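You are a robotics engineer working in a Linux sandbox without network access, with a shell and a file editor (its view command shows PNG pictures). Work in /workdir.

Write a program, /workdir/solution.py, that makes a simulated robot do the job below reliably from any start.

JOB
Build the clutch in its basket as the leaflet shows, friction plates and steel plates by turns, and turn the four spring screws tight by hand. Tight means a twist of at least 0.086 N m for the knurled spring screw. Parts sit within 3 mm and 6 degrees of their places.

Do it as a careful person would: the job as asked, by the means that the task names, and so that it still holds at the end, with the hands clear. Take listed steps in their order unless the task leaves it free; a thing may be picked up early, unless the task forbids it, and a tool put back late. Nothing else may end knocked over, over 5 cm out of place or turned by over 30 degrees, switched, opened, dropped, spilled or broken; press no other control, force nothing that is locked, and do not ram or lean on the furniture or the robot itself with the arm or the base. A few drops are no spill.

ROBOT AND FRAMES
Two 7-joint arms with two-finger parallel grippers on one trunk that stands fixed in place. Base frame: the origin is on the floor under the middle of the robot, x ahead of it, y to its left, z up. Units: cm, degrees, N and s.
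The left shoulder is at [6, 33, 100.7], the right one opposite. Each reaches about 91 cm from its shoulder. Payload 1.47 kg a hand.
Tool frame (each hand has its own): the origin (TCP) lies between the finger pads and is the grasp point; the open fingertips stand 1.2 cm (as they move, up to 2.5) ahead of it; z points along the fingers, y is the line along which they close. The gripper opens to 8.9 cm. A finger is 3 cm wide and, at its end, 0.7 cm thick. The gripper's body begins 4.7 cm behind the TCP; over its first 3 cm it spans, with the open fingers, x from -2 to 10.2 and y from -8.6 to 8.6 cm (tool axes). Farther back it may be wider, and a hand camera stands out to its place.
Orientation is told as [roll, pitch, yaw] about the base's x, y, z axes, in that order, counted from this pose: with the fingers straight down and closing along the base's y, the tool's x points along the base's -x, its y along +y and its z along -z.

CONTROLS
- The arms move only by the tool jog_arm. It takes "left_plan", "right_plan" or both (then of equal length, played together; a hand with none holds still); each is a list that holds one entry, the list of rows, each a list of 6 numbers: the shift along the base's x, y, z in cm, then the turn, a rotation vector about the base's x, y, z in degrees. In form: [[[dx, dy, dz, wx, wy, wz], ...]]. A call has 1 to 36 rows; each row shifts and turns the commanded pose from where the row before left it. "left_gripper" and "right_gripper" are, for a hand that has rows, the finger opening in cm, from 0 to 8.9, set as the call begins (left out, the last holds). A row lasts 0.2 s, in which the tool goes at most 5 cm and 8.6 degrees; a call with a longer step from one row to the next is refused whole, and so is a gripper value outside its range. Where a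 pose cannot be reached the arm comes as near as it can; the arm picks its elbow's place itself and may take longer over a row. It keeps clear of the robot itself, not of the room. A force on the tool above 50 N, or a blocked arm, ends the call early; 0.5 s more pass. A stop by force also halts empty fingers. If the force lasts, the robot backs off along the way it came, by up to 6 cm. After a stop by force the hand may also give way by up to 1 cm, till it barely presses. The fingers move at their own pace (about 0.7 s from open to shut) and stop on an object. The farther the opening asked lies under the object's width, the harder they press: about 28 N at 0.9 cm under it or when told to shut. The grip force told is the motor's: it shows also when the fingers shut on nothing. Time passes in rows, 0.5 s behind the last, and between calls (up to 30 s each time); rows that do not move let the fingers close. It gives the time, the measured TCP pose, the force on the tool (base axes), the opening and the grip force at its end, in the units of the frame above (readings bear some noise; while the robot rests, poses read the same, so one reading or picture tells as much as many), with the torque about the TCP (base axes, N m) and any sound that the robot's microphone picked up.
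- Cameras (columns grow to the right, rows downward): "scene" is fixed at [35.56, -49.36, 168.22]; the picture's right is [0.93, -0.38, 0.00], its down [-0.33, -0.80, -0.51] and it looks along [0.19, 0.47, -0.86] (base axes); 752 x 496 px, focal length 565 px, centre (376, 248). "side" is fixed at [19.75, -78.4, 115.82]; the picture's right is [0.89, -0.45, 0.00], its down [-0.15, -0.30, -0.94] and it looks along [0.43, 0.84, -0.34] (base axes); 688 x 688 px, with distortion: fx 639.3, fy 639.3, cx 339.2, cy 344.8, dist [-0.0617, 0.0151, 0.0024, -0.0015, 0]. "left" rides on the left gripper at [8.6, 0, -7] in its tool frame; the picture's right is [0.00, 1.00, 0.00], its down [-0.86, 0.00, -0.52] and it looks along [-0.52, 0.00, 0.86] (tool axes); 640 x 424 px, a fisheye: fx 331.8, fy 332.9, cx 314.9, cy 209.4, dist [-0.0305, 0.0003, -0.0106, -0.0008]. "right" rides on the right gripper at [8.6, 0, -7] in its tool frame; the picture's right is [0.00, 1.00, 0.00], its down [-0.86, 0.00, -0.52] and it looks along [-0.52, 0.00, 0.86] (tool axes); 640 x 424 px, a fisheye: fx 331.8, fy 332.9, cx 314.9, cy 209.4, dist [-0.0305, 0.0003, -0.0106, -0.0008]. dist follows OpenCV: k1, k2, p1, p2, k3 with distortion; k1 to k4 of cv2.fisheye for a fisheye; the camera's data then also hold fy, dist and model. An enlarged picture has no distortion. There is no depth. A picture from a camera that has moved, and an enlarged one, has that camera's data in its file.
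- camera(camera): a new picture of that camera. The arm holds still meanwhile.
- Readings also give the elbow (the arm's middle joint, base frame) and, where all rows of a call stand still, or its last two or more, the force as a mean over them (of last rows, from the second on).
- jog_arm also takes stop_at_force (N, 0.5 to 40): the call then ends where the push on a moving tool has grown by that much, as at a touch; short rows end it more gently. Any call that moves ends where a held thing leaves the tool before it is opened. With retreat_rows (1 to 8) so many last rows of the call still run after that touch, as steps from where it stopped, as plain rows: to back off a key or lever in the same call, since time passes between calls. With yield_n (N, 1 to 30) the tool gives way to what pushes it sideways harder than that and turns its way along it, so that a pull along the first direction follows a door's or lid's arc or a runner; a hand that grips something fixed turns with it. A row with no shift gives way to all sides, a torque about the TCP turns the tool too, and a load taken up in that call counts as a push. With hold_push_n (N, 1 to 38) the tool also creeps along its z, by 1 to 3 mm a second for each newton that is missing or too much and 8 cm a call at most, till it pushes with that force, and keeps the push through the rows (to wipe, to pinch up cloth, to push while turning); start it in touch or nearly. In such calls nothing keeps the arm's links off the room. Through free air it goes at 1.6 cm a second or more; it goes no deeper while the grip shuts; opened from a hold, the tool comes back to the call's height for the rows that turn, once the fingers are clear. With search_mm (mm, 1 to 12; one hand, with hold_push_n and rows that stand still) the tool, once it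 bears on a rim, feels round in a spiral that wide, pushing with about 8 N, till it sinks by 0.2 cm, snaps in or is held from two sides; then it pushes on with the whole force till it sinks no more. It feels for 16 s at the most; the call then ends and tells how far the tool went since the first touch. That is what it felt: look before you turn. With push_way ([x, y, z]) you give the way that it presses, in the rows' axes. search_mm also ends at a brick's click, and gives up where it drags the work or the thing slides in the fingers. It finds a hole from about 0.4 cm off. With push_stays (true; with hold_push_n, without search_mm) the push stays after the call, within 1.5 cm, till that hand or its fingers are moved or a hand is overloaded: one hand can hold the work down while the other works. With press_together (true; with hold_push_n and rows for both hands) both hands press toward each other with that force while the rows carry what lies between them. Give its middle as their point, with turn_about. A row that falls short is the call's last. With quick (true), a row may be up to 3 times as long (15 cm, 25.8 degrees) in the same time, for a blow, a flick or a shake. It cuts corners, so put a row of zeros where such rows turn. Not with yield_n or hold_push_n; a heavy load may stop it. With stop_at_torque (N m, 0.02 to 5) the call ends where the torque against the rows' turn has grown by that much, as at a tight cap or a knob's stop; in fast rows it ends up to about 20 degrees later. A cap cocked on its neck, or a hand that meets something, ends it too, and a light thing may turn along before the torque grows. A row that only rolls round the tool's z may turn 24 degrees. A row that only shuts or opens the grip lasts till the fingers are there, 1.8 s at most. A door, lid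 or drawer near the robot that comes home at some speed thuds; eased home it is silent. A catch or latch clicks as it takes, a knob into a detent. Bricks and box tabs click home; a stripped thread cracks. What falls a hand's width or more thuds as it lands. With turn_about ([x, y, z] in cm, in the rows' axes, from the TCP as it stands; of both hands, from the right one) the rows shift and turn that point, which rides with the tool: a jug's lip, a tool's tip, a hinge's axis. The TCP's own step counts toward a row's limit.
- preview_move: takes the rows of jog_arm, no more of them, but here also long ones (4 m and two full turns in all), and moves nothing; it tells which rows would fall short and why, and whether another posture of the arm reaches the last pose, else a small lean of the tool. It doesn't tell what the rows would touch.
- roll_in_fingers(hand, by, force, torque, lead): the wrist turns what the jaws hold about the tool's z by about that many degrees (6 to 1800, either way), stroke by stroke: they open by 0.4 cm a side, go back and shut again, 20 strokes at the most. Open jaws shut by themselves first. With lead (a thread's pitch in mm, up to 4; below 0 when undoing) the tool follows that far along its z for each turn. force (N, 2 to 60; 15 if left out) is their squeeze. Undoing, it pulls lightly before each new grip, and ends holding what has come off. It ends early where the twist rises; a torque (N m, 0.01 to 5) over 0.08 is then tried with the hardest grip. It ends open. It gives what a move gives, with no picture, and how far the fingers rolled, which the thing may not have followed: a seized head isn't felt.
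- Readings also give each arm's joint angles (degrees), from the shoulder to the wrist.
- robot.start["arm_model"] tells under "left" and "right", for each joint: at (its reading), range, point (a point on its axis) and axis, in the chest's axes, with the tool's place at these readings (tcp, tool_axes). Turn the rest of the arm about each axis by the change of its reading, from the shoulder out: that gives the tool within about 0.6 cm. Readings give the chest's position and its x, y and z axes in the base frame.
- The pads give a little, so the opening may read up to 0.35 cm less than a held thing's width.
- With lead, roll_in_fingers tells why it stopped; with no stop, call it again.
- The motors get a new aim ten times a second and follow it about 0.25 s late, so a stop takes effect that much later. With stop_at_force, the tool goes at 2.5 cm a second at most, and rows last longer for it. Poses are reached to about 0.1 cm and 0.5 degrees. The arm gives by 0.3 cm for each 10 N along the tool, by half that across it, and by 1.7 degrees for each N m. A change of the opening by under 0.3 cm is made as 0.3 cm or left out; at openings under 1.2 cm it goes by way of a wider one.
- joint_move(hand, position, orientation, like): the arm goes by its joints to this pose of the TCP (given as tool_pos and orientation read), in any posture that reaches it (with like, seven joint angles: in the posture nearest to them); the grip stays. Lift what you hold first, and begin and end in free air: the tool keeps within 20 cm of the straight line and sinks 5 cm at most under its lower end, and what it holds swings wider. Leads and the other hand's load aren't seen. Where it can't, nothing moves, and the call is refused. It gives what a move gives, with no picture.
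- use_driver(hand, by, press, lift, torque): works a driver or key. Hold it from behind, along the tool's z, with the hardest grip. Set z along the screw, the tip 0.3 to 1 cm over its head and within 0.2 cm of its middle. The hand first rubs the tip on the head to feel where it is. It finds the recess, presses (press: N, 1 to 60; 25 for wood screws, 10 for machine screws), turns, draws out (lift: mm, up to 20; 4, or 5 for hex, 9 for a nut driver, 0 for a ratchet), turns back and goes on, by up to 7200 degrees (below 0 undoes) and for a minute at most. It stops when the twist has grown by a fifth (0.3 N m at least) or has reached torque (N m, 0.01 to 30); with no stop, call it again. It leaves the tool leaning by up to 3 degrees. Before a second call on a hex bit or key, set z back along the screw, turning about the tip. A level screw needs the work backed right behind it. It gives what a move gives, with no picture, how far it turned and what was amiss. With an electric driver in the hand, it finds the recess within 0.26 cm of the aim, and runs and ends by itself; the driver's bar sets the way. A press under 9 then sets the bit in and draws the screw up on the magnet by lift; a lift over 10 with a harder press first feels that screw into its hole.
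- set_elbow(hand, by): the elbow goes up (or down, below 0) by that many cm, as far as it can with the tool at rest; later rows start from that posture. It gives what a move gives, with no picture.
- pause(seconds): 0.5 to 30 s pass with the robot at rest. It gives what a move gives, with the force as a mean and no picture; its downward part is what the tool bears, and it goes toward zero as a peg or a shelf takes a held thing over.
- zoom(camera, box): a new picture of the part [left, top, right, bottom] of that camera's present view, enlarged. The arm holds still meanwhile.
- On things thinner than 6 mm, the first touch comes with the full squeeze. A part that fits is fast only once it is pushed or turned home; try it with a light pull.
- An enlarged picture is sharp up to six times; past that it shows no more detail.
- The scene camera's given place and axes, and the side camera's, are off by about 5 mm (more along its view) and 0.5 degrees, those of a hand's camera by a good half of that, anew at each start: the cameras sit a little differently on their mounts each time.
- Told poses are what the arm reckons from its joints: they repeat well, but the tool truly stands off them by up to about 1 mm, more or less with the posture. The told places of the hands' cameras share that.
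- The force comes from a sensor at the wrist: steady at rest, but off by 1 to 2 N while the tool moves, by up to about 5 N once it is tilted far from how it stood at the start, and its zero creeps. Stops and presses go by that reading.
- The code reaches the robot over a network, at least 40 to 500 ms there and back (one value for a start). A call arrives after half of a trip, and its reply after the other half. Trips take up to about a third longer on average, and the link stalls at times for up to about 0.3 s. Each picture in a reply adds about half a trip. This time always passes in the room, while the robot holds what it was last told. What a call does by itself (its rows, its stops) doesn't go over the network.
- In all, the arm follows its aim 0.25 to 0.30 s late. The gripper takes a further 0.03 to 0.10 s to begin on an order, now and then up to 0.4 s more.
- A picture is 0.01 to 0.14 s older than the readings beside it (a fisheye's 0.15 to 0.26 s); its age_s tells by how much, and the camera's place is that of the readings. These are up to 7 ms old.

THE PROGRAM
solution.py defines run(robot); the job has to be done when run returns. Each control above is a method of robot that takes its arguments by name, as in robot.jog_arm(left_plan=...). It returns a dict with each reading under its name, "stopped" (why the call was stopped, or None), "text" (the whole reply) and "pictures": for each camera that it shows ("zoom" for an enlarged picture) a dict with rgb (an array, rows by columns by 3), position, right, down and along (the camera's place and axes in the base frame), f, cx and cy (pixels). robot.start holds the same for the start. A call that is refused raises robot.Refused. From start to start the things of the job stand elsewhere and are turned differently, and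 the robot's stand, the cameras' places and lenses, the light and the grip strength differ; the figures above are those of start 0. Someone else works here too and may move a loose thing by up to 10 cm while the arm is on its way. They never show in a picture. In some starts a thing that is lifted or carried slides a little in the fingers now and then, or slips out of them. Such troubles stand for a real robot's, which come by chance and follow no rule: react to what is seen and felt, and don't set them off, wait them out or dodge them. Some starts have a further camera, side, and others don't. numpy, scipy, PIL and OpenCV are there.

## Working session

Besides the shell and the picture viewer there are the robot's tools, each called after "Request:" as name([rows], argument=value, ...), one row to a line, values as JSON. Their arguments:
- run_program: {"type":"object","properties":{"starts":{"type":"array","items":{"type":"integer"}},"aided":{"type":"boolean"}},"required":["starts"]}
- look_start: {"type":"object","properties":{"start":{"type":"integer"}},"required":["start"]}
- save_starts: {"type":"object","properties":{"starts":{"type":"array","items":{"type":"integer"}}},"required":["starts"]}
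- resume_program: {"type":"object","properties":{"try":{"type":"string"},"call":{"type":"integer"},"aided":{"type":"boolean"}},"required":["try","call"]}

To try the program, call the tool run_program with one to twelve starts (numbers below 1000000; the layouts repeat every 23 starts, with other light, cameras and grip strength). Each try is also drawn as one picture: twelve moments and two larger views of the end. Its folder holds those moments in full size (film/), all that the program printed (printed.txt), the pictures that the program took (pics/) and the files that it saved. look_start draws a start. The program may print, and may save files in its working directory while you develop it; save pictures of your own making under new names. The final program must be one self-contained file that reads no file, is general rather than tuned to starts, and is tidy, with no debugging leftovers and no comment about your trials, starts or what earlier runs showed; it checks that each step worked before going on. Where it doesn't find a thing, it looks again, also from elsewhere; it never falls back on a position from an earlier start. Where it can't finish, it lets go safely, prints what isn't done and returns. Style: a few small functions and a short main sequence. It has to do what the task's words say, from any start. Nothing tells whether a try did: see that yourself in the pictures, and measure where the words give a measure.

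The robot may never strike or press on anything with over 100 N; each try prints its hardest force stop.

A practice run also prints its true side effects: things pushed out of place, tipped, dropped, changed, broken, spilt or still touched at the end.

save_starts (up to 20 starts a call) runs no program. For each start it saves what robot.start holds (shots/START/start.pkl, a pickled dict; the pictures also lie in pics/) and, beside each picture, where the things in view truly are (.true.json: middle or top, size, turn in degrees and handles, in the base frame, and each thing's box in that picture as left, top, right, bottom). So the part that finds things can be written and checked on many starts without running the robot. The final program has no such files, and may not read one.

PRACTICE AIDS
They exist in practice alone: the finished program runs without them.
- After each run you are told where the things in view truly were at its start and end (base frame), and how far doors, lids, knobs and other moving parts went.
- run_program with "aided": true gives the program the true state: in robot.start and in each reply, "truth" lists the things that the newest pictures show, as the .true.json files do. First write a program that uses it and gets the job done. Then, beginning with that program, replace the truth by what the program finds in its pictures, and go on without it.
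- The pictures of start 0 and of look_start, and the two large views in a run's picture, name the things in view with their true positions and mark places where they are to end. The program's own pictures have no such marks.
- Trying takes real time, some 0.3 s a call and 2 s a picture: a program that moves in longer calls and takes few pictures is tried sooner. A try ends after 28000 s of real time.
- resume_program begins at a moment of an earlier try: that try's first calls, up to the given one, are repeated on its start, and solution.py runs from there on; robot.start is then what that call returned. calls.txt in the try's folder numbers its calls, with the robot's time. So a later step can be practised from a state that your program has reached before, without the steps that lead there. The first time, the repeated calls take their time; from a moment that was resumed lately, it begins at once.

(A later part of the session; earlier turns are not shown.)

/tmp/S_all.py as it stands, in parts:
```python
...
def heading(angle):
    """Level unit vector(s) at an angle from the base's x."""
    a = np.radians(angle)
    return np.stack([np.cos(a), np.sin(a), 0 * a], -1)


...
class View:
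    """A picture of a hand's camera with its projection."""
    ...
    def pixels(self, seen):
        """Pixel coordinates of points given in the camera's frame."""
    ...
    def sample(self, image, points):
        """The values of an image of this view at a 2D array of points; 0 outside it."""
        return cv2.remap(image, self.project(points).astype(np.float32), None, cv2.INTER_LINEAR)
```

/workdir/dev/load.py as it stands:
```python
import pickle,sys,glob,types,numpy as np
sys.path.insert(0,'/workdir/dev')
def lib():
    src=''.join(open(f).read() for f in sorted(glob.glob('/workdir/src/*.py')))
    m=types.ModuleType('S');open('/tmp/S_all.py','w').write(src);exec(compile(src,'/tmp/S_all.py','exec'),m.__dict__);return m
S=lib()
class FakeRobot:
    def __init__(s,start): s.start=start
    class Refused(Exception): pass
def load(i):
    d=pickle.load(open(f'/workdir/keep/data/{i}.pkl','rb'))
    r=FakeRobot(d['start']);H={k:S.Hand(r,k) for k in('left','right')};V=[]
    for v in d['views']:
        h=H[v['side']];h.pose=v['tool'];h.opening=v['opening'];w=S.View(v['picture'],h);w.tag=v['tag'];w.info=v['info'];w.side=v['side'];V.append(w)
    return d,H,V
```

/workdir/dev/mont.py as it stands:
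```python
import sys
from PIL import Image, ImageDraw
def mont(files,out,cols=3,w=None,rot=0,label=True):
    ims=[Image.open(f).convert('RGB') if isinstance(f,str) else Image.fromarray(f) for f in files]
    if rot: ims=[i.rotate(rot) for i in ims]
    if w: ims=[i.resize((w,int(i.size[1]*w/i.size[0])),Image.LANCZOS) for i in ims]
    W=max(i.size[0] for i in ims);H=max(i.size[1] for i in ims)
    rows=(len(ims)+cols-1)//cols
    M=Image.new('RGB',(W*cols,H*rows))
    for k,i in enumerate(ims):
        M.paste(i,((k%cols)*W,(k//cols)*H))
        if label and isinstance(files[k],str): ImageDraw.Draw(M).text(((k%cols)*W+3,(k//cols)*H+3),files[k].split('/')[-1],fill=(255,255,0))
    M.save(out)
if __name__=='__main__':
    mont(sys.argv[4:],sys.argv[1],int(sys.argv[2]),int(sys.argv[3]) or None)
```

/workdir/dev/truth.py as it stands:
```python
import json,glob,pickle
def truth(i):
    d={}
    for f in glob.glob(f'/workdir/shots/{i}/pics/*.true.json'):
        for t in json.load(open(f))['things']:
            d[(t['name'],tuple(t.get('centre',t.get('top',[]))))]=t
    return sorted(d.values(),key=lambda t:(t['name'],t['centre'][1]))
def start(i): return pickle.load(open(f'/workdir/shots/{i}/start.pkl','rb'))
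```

View /tmp/v/a.png

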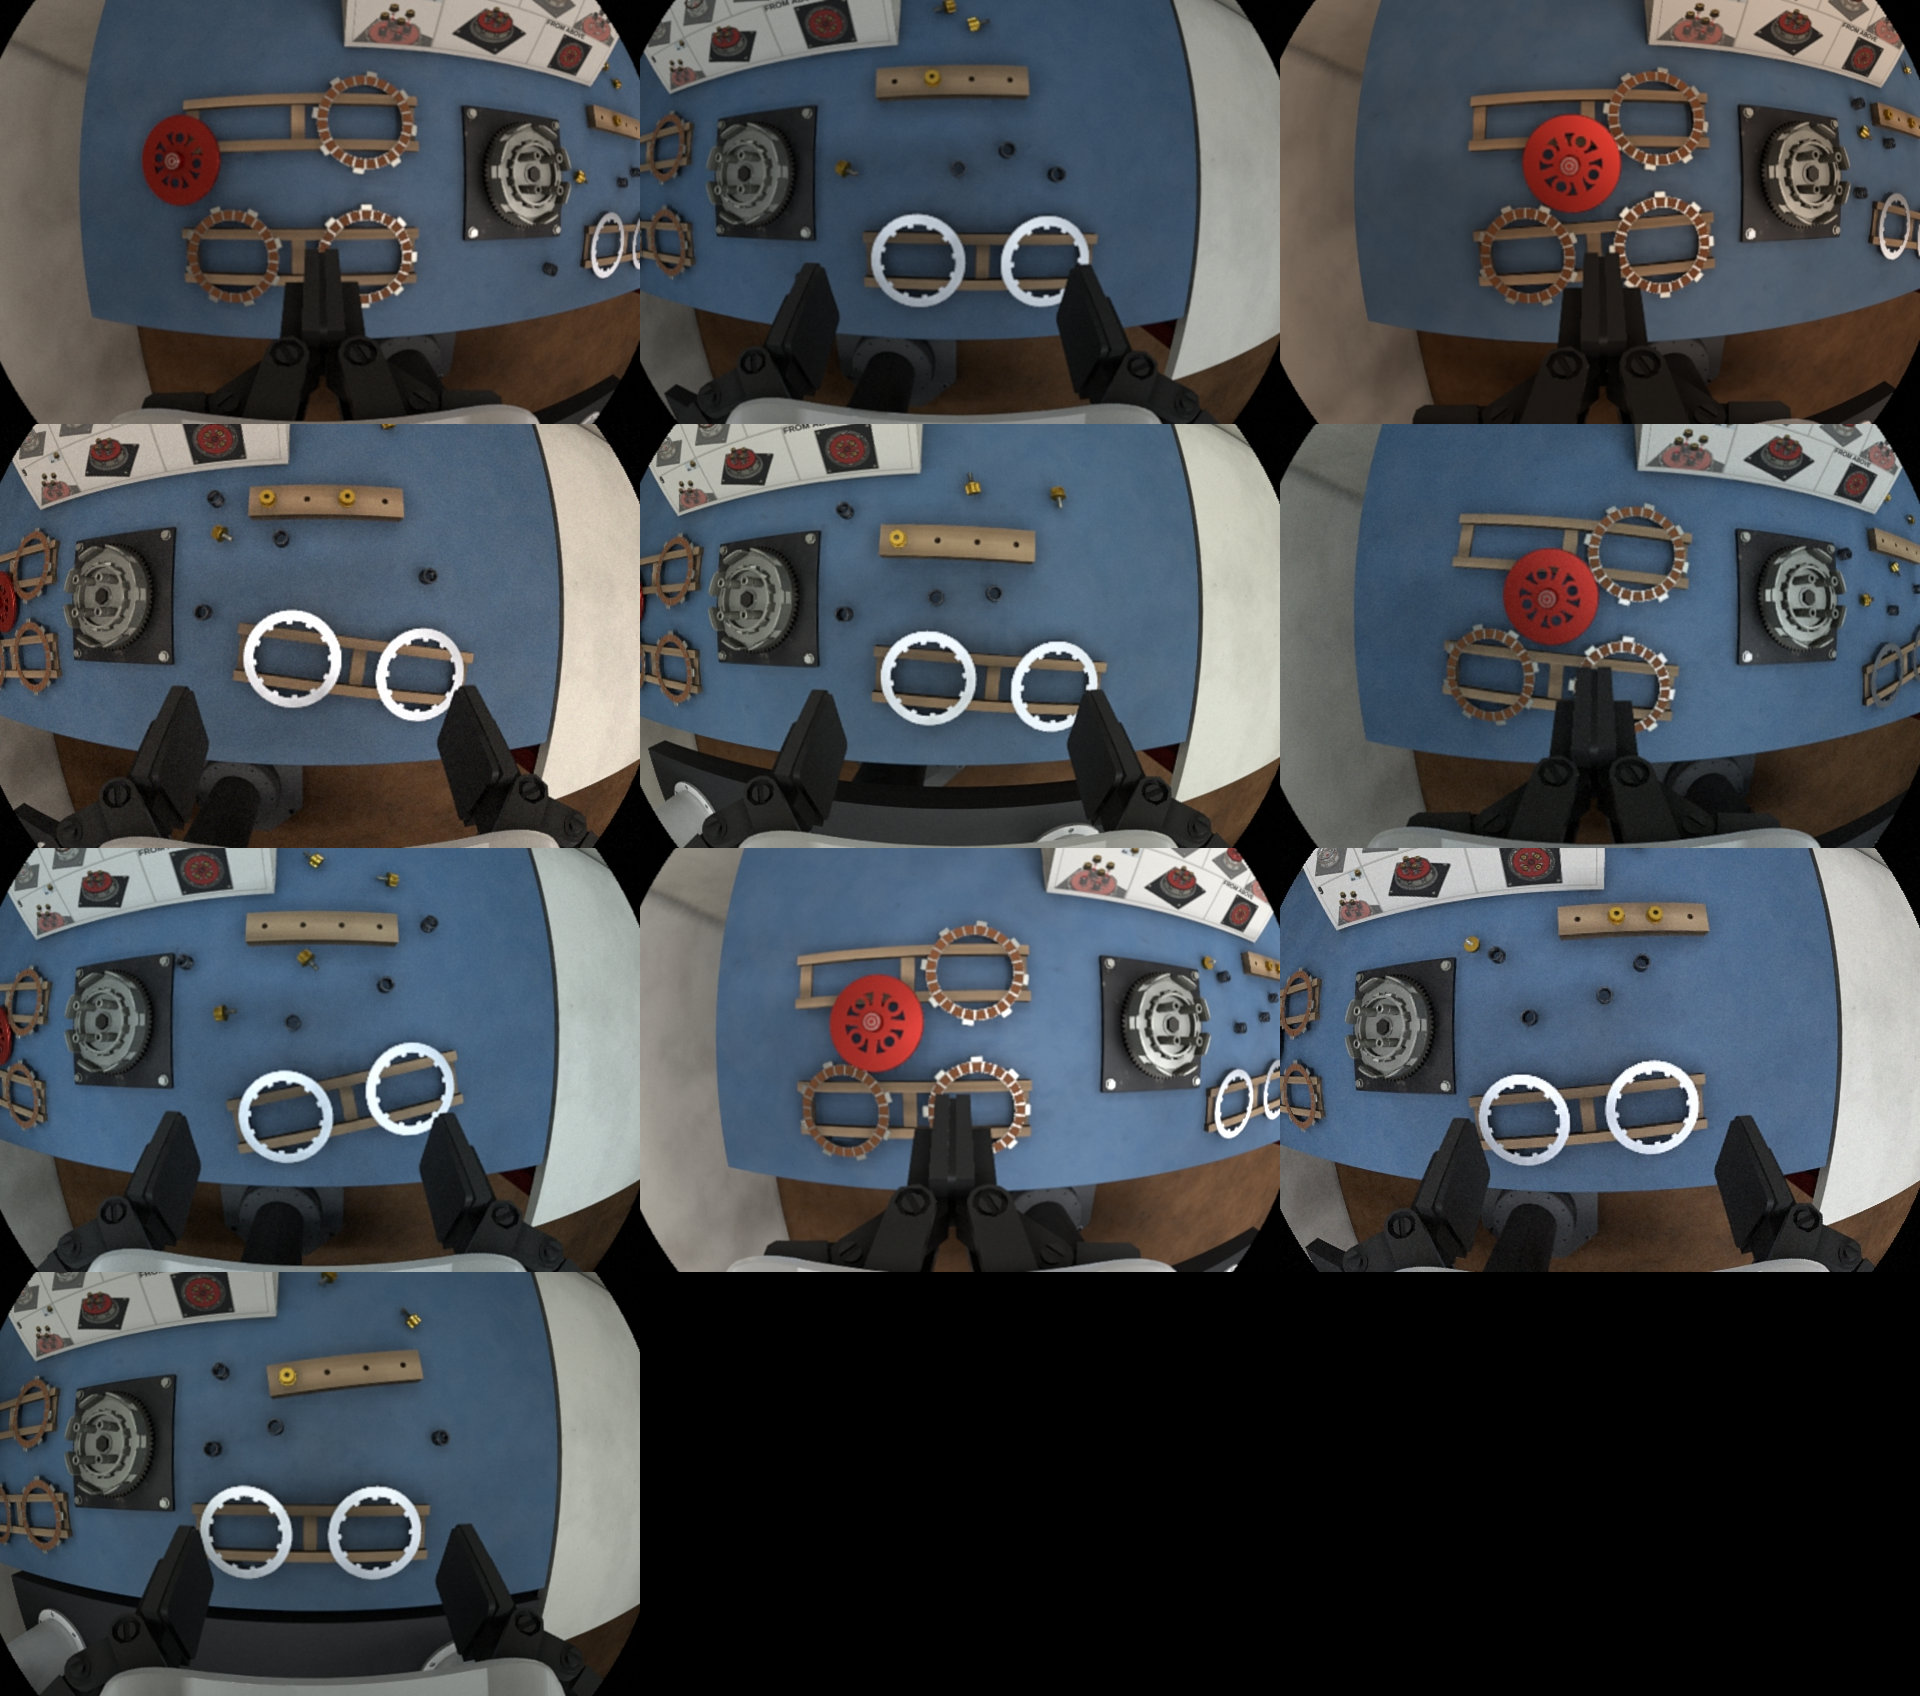

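```bash
cd /workdir; cat > /tmp/t.py <<'E'
import sys;sys.path.insert(0,'/workdir/dev')
from load import *
from mont import mont
ims=[]
for i in (6,13):
    d,H,V=load(i)
    ims+=[v.rgb for v in V if v.tag=='basket']
mont(ims,'/tmp/v/a.png',5,380)
E
python3 /tmp/t.py
```

```text
(no output)
```

View /tmp/v/a.png

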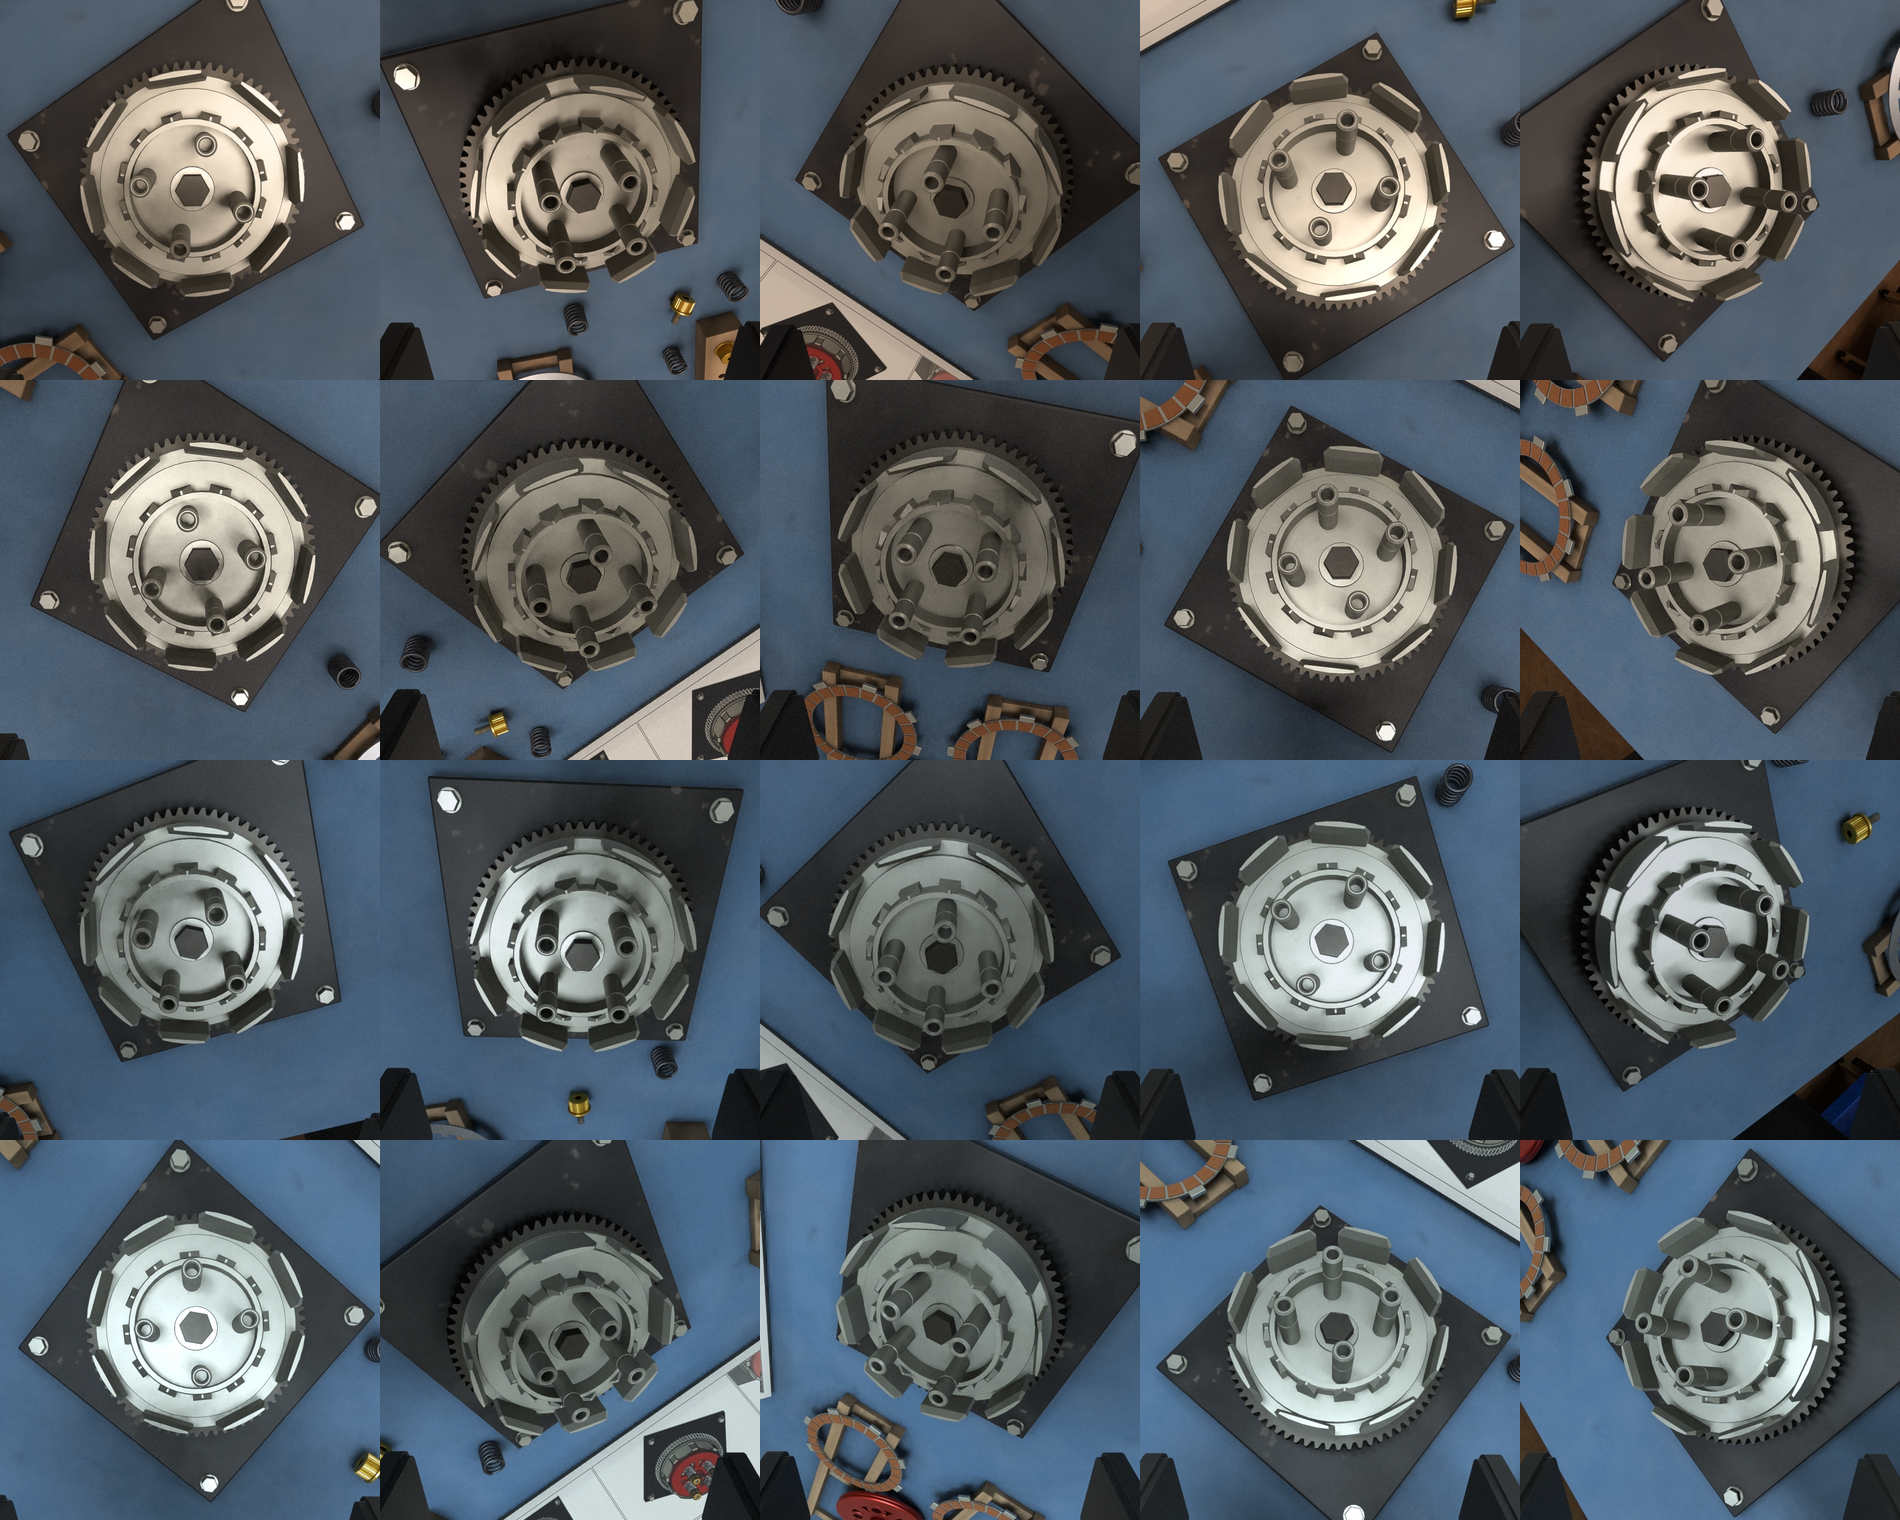

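```bash
cd /workdir; cat > /tmp/t.py <<'E'
import sys;sys.path.insert(0,'/workdir/dev')
from load import *
from mont import mont
ims=[]
for i in (6,16):
    d,H,V=load(i)
    ims+=[v.rgb for v in V if v.tag in('top','second')]
mont(ims,'/tmp/v/a.png',6,320)
E
python3 /tmp/t.py
```

```text
(no output)
```

View /tmp/v/a.png

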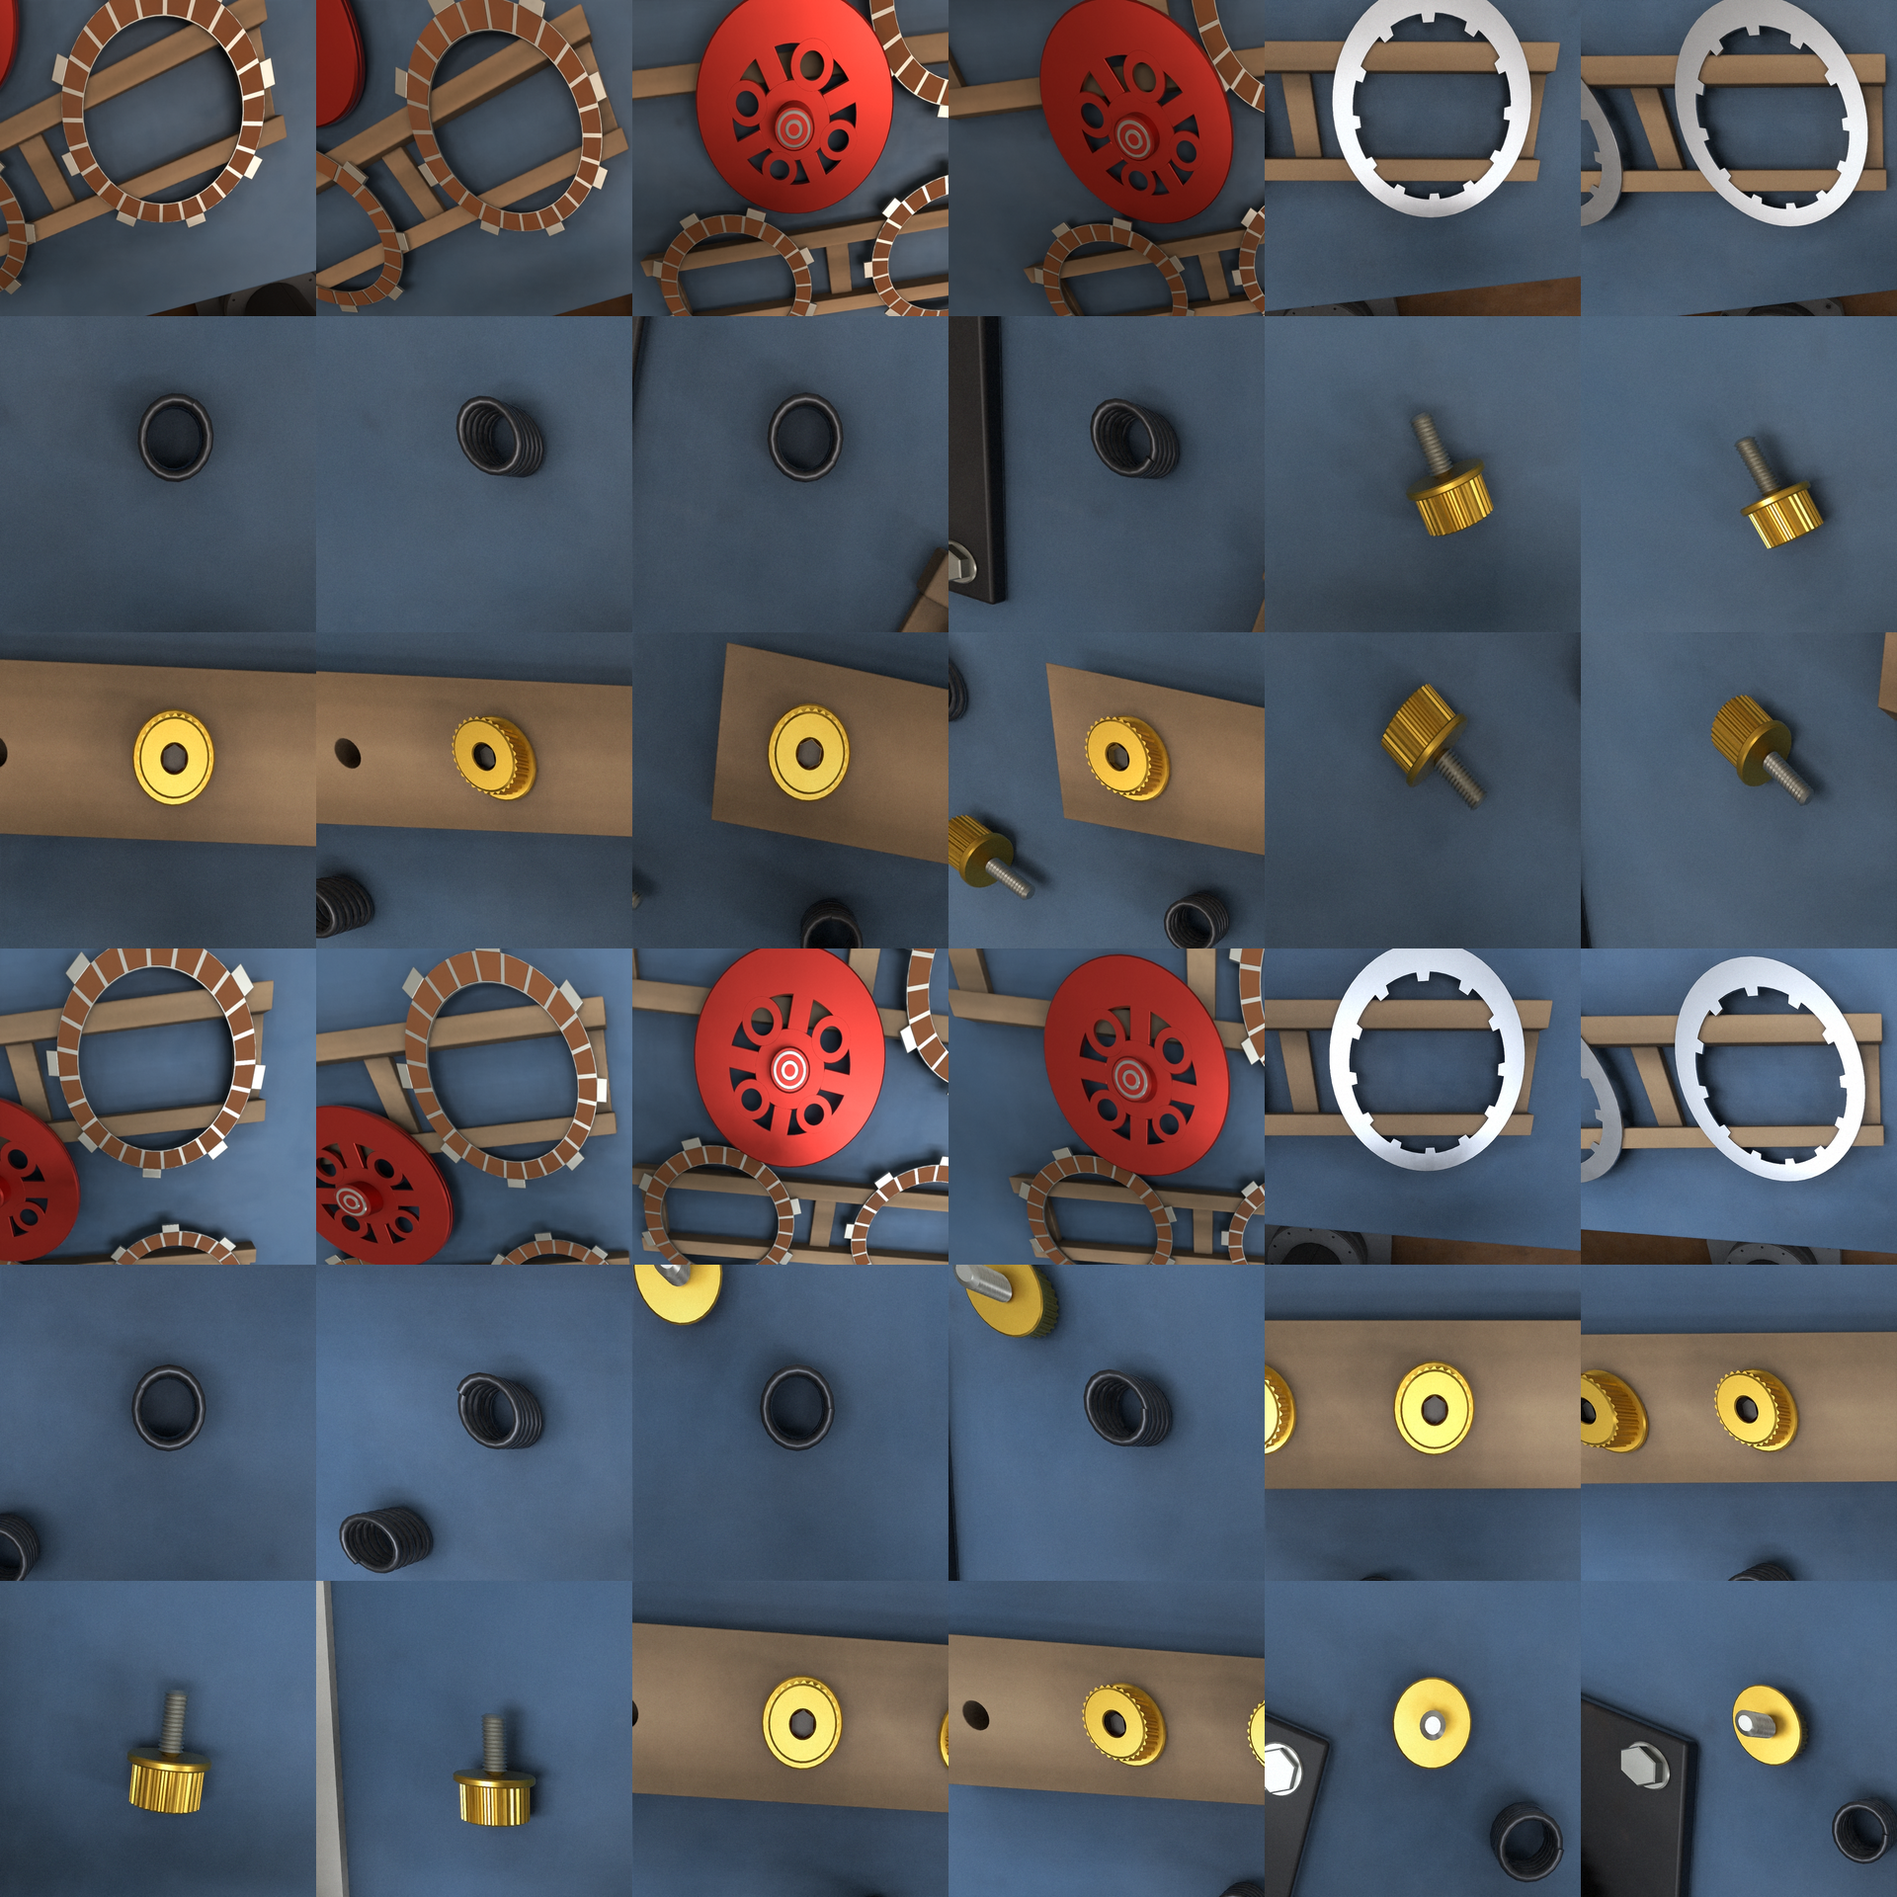

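```bash
cd /workdir; grep zoom runs/014_start6/calls.txt | head -12 | cut -c1-200; cat > /tmp/t.py <<'E'
import sys;sys.path.insert(0,'/workdir/dev')
from load import *
import cv2
np.set_printoptions(precision=2,suppress=True,linewidth=150)
d,H,V=load(6)
W=S.View(d['start']['pictures']['left'],H['left'])
print({k:v for k,v in W.picture.items() if k!='rgb'})
for v in [v for v in V if v.rgb.shape[0]==640][:8]:
    p=v.picture;c=np.array([[0,0],[640,0],[0,640],[640,640],[320,320]])-[p['cx'],p['cy']]
    print(round(p['f']),W.pixels(np.c_[c/p['f'],np.ones(5)]).round().tolist())
for i in (0,6,7,13,16,20):
    d,H,V=load(i)
    for side in('left','right'):
        vs=[v for v in V if v.side==side and v.rgb.shape[0]==424];px=vs[0].rgb.reshape(-1,3).astype(float);tab=np.median(px[px[:,2]>1.25*px[:,0]+8],0)
        out=f'{i} {side[0]} tab{tab.round()}'
        for v in V:
            if v.side!=side or v.tag!='top':continue
            t=v.info;c=np.array(t['centre']);n=t['name']
            if 'plate' in n: P=c+4.8*S.heading(np.arange(0,360,5.))
            elif 'spring'==n[-6:]: P=c+.78*S.heading(np.arange(0,360,5.))+[0,0,1]
            else: P=c+.5*S.heading(t['turn'] if 'turn' in t else 0)*0+.0*S.heading(np.arange(0,360,5.));continue
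            I=np.log((v.sample(cv2.GaussianBlur(v.rgb,(0,0),1.5),P[None])[0]+4.)/(tab+4));m=np.median(I,0)
            out+=f' | {n[:8]} {m[0]-m[1]:.2f} {m[1]-m[2]:.2f} {m[1]:.2f}'
        print(out)
print(d['things'][0],d['things'][-1])
from truth import truth
import json
BS=json.load(open('dev/baskets.json'))
print([(i,(np.array(t['centre'][:2])-BS[str(i)][:2]).round(1).tolist(),t.get('yaw_deg')) for i in range(23) for t in truth(i) if t['name']=='leaflet'])
E
python3 /tmp/t.py
```

```text
5 10.6 s zoom
7 15.4 s zoom
9 23.4 s zoom
11 27.8 s zoom
13 30.8 s zoom
16 33.7 s zoom
18 35.8 s zoom
21 38.4 s zoom
23 40.2 s zoom
29 52.6 s zoom
31 57.7 s zoom
33 65.2 s zoom
{'position': array([ 36.99,   7.64, 111.52]), 'right': array([ 0.,  1., -0.]), 'down': array([ 0.86, -0.  ,  0.52]), 'along': array([ 0.52, -0.  , -0.86]), 'f': 331.8, 'cx': 314.9, 'cy': 209.4, 'fy': 332.9, 'dist': array([-0.03,  0.  , -0.01, -0.  ]), 'model': 'fisheye', 'age_s': 0.186}
719 [[190.0, 27.0], [436.0, 27.0], [177.0, 280.0], [449.0, 281.0], [313.0, 140.0]]
640 [[177.0, 32.0], [451.0, 32.0], [167.0, 315.0], [461.0, 315.0], [314.0, 162.0]]
635 [[176.0, 30.0], [451.0, 30.0], [165.0, 313.0], [462.0, 313.0], [313.0, 159.0]]
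644 [[176.0, 33.0], [449.0, 33.0], [166.0, 314.0], [459.0, 315.0], [312.0, 163.0]]
636 [[177.0, 31.0], [452.0, 31.0], [166.0, 314.0], [463.0, 314.0], [315.0, 161.0]]
648 [[193.0, -33.0], [435.0, -33.0], [162.0, 210.0], [465.0, 210.0], [313.0, 58.0]]
595 [[99.0, -24.0], [321.0, -65.0], [53.0, 196.0], [324.0, 192.0], [173.0, 45.0]]
651 [[192.0, -32.0], [434.0, -32.0], [162.0, 210.0], [463.0, 210.0], [313.0, 59.0]]
0 l tab[61. 76. 92.] | brown fr 0.67 0.59 -0.04 | red pres 1.53 0.38 -0.95
0 r tab[54. 73. 94.] | plain st 0.23 0.20 0.98 | clutch s 0.04 0.05 -0.32 | clutch s 0.07 0.03 -0.40
6 l tab[61. 74. 86.] | brown fr 0.71 0.61 -0.01 | red pres 1.49 0.37 -0.53
6 r tab[ 74.  92. 112.] | plain st 0.22 0.18 0.81 | clutch s 0.09 0.04 -0.51 | clutch s 0.07 0.07 -0.38
7 l tab[63. 80. 93.] | red pres 1.47 0.38 -0.64
7 r tab[ 72.  97. 118.] | clutch s 0.10 0.10 -0.49 | clutch s 0.10 0.13 -0.55
13 l tab[ 61.  84. 107.] | brown fr 0.68 0.59 -0.23 | red pres 1.47 0.35 -0.76
13 r tab[ 67.  94. 122.] | plain st 0.24 0.25 0.97 | clutch s 0.10 0.06 -0.67 | clutch s 0.07 0.09 -0.61
16 l tab[ 81. 104. 132.] | brown fr 0.66 0.62 -0.19 | red pres 1.42 0.36 -0.61
16 r tab[ 76. 101. 132.] | plain st 0.23 0.20 0.81 | clutch s 0.12 0.13 -0.59 | clutch s 0.10 0.15 -0.63
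20 l tab[ 62.  82. 100.] | red pres 1.48 0.37 -0.77
20 r tab[ 60.  82. 101.] | clutch s 0.05 0.02 -0.29
{'name': 'brown friction plate', 'centre': [29.0, 30.6, 75.5], 'size': [12.1, 12.1, 0.3], 'yaw': -88.0, 'tilt': 0, 'foot_top_z': [75.4, 75.7], 'box': [373, -61, 496, 56]} {'name': 'wooden plate rest', 'centre': [28.3, -11.3, 74.7], 'size': [28.0, 6.6, 1.4], 'yaw': -90.0, 'tilt': 0, 'foot_top_z': [74.0, 75.4], 'box': [11, -37, 199, 76]}
[(15, [25.3, 0.0], None), (20, [25.1, 0.0], None)]
```

```bash
cd /workdir; ls keep/008 keep/009 keep/011 | grep png | tr '\n' ' '; python3 dev/mont.py /tmp/v/a.png 7 270 keep/008/*.png keep/009/*.png keep/011/*.png
```

```text
000_left.png 000_right.png 000_scene.png 000_side.png 006_zoom.png 011_zoom.png 015_zoom.png 022_zoom.png 028_zoom.png 031_zoom.png 039_zoom.png 044_zoom.png 048_zoom.png 056_zoom.png 061_zoom.png 065_zoom.png 073_zoom.png 078_zoom.png 082_zoom.png 093_zoom.png 097_zoom.png 133_zoom.png 134_zoom.png 143_zoom.png 144_zoom.png 146_zoom.png 150_zoom.png 154_zoom.png 157_zoom.png 160_zoom.png 162_zoom.png 205_zoom.png 211_zoom.png 
```

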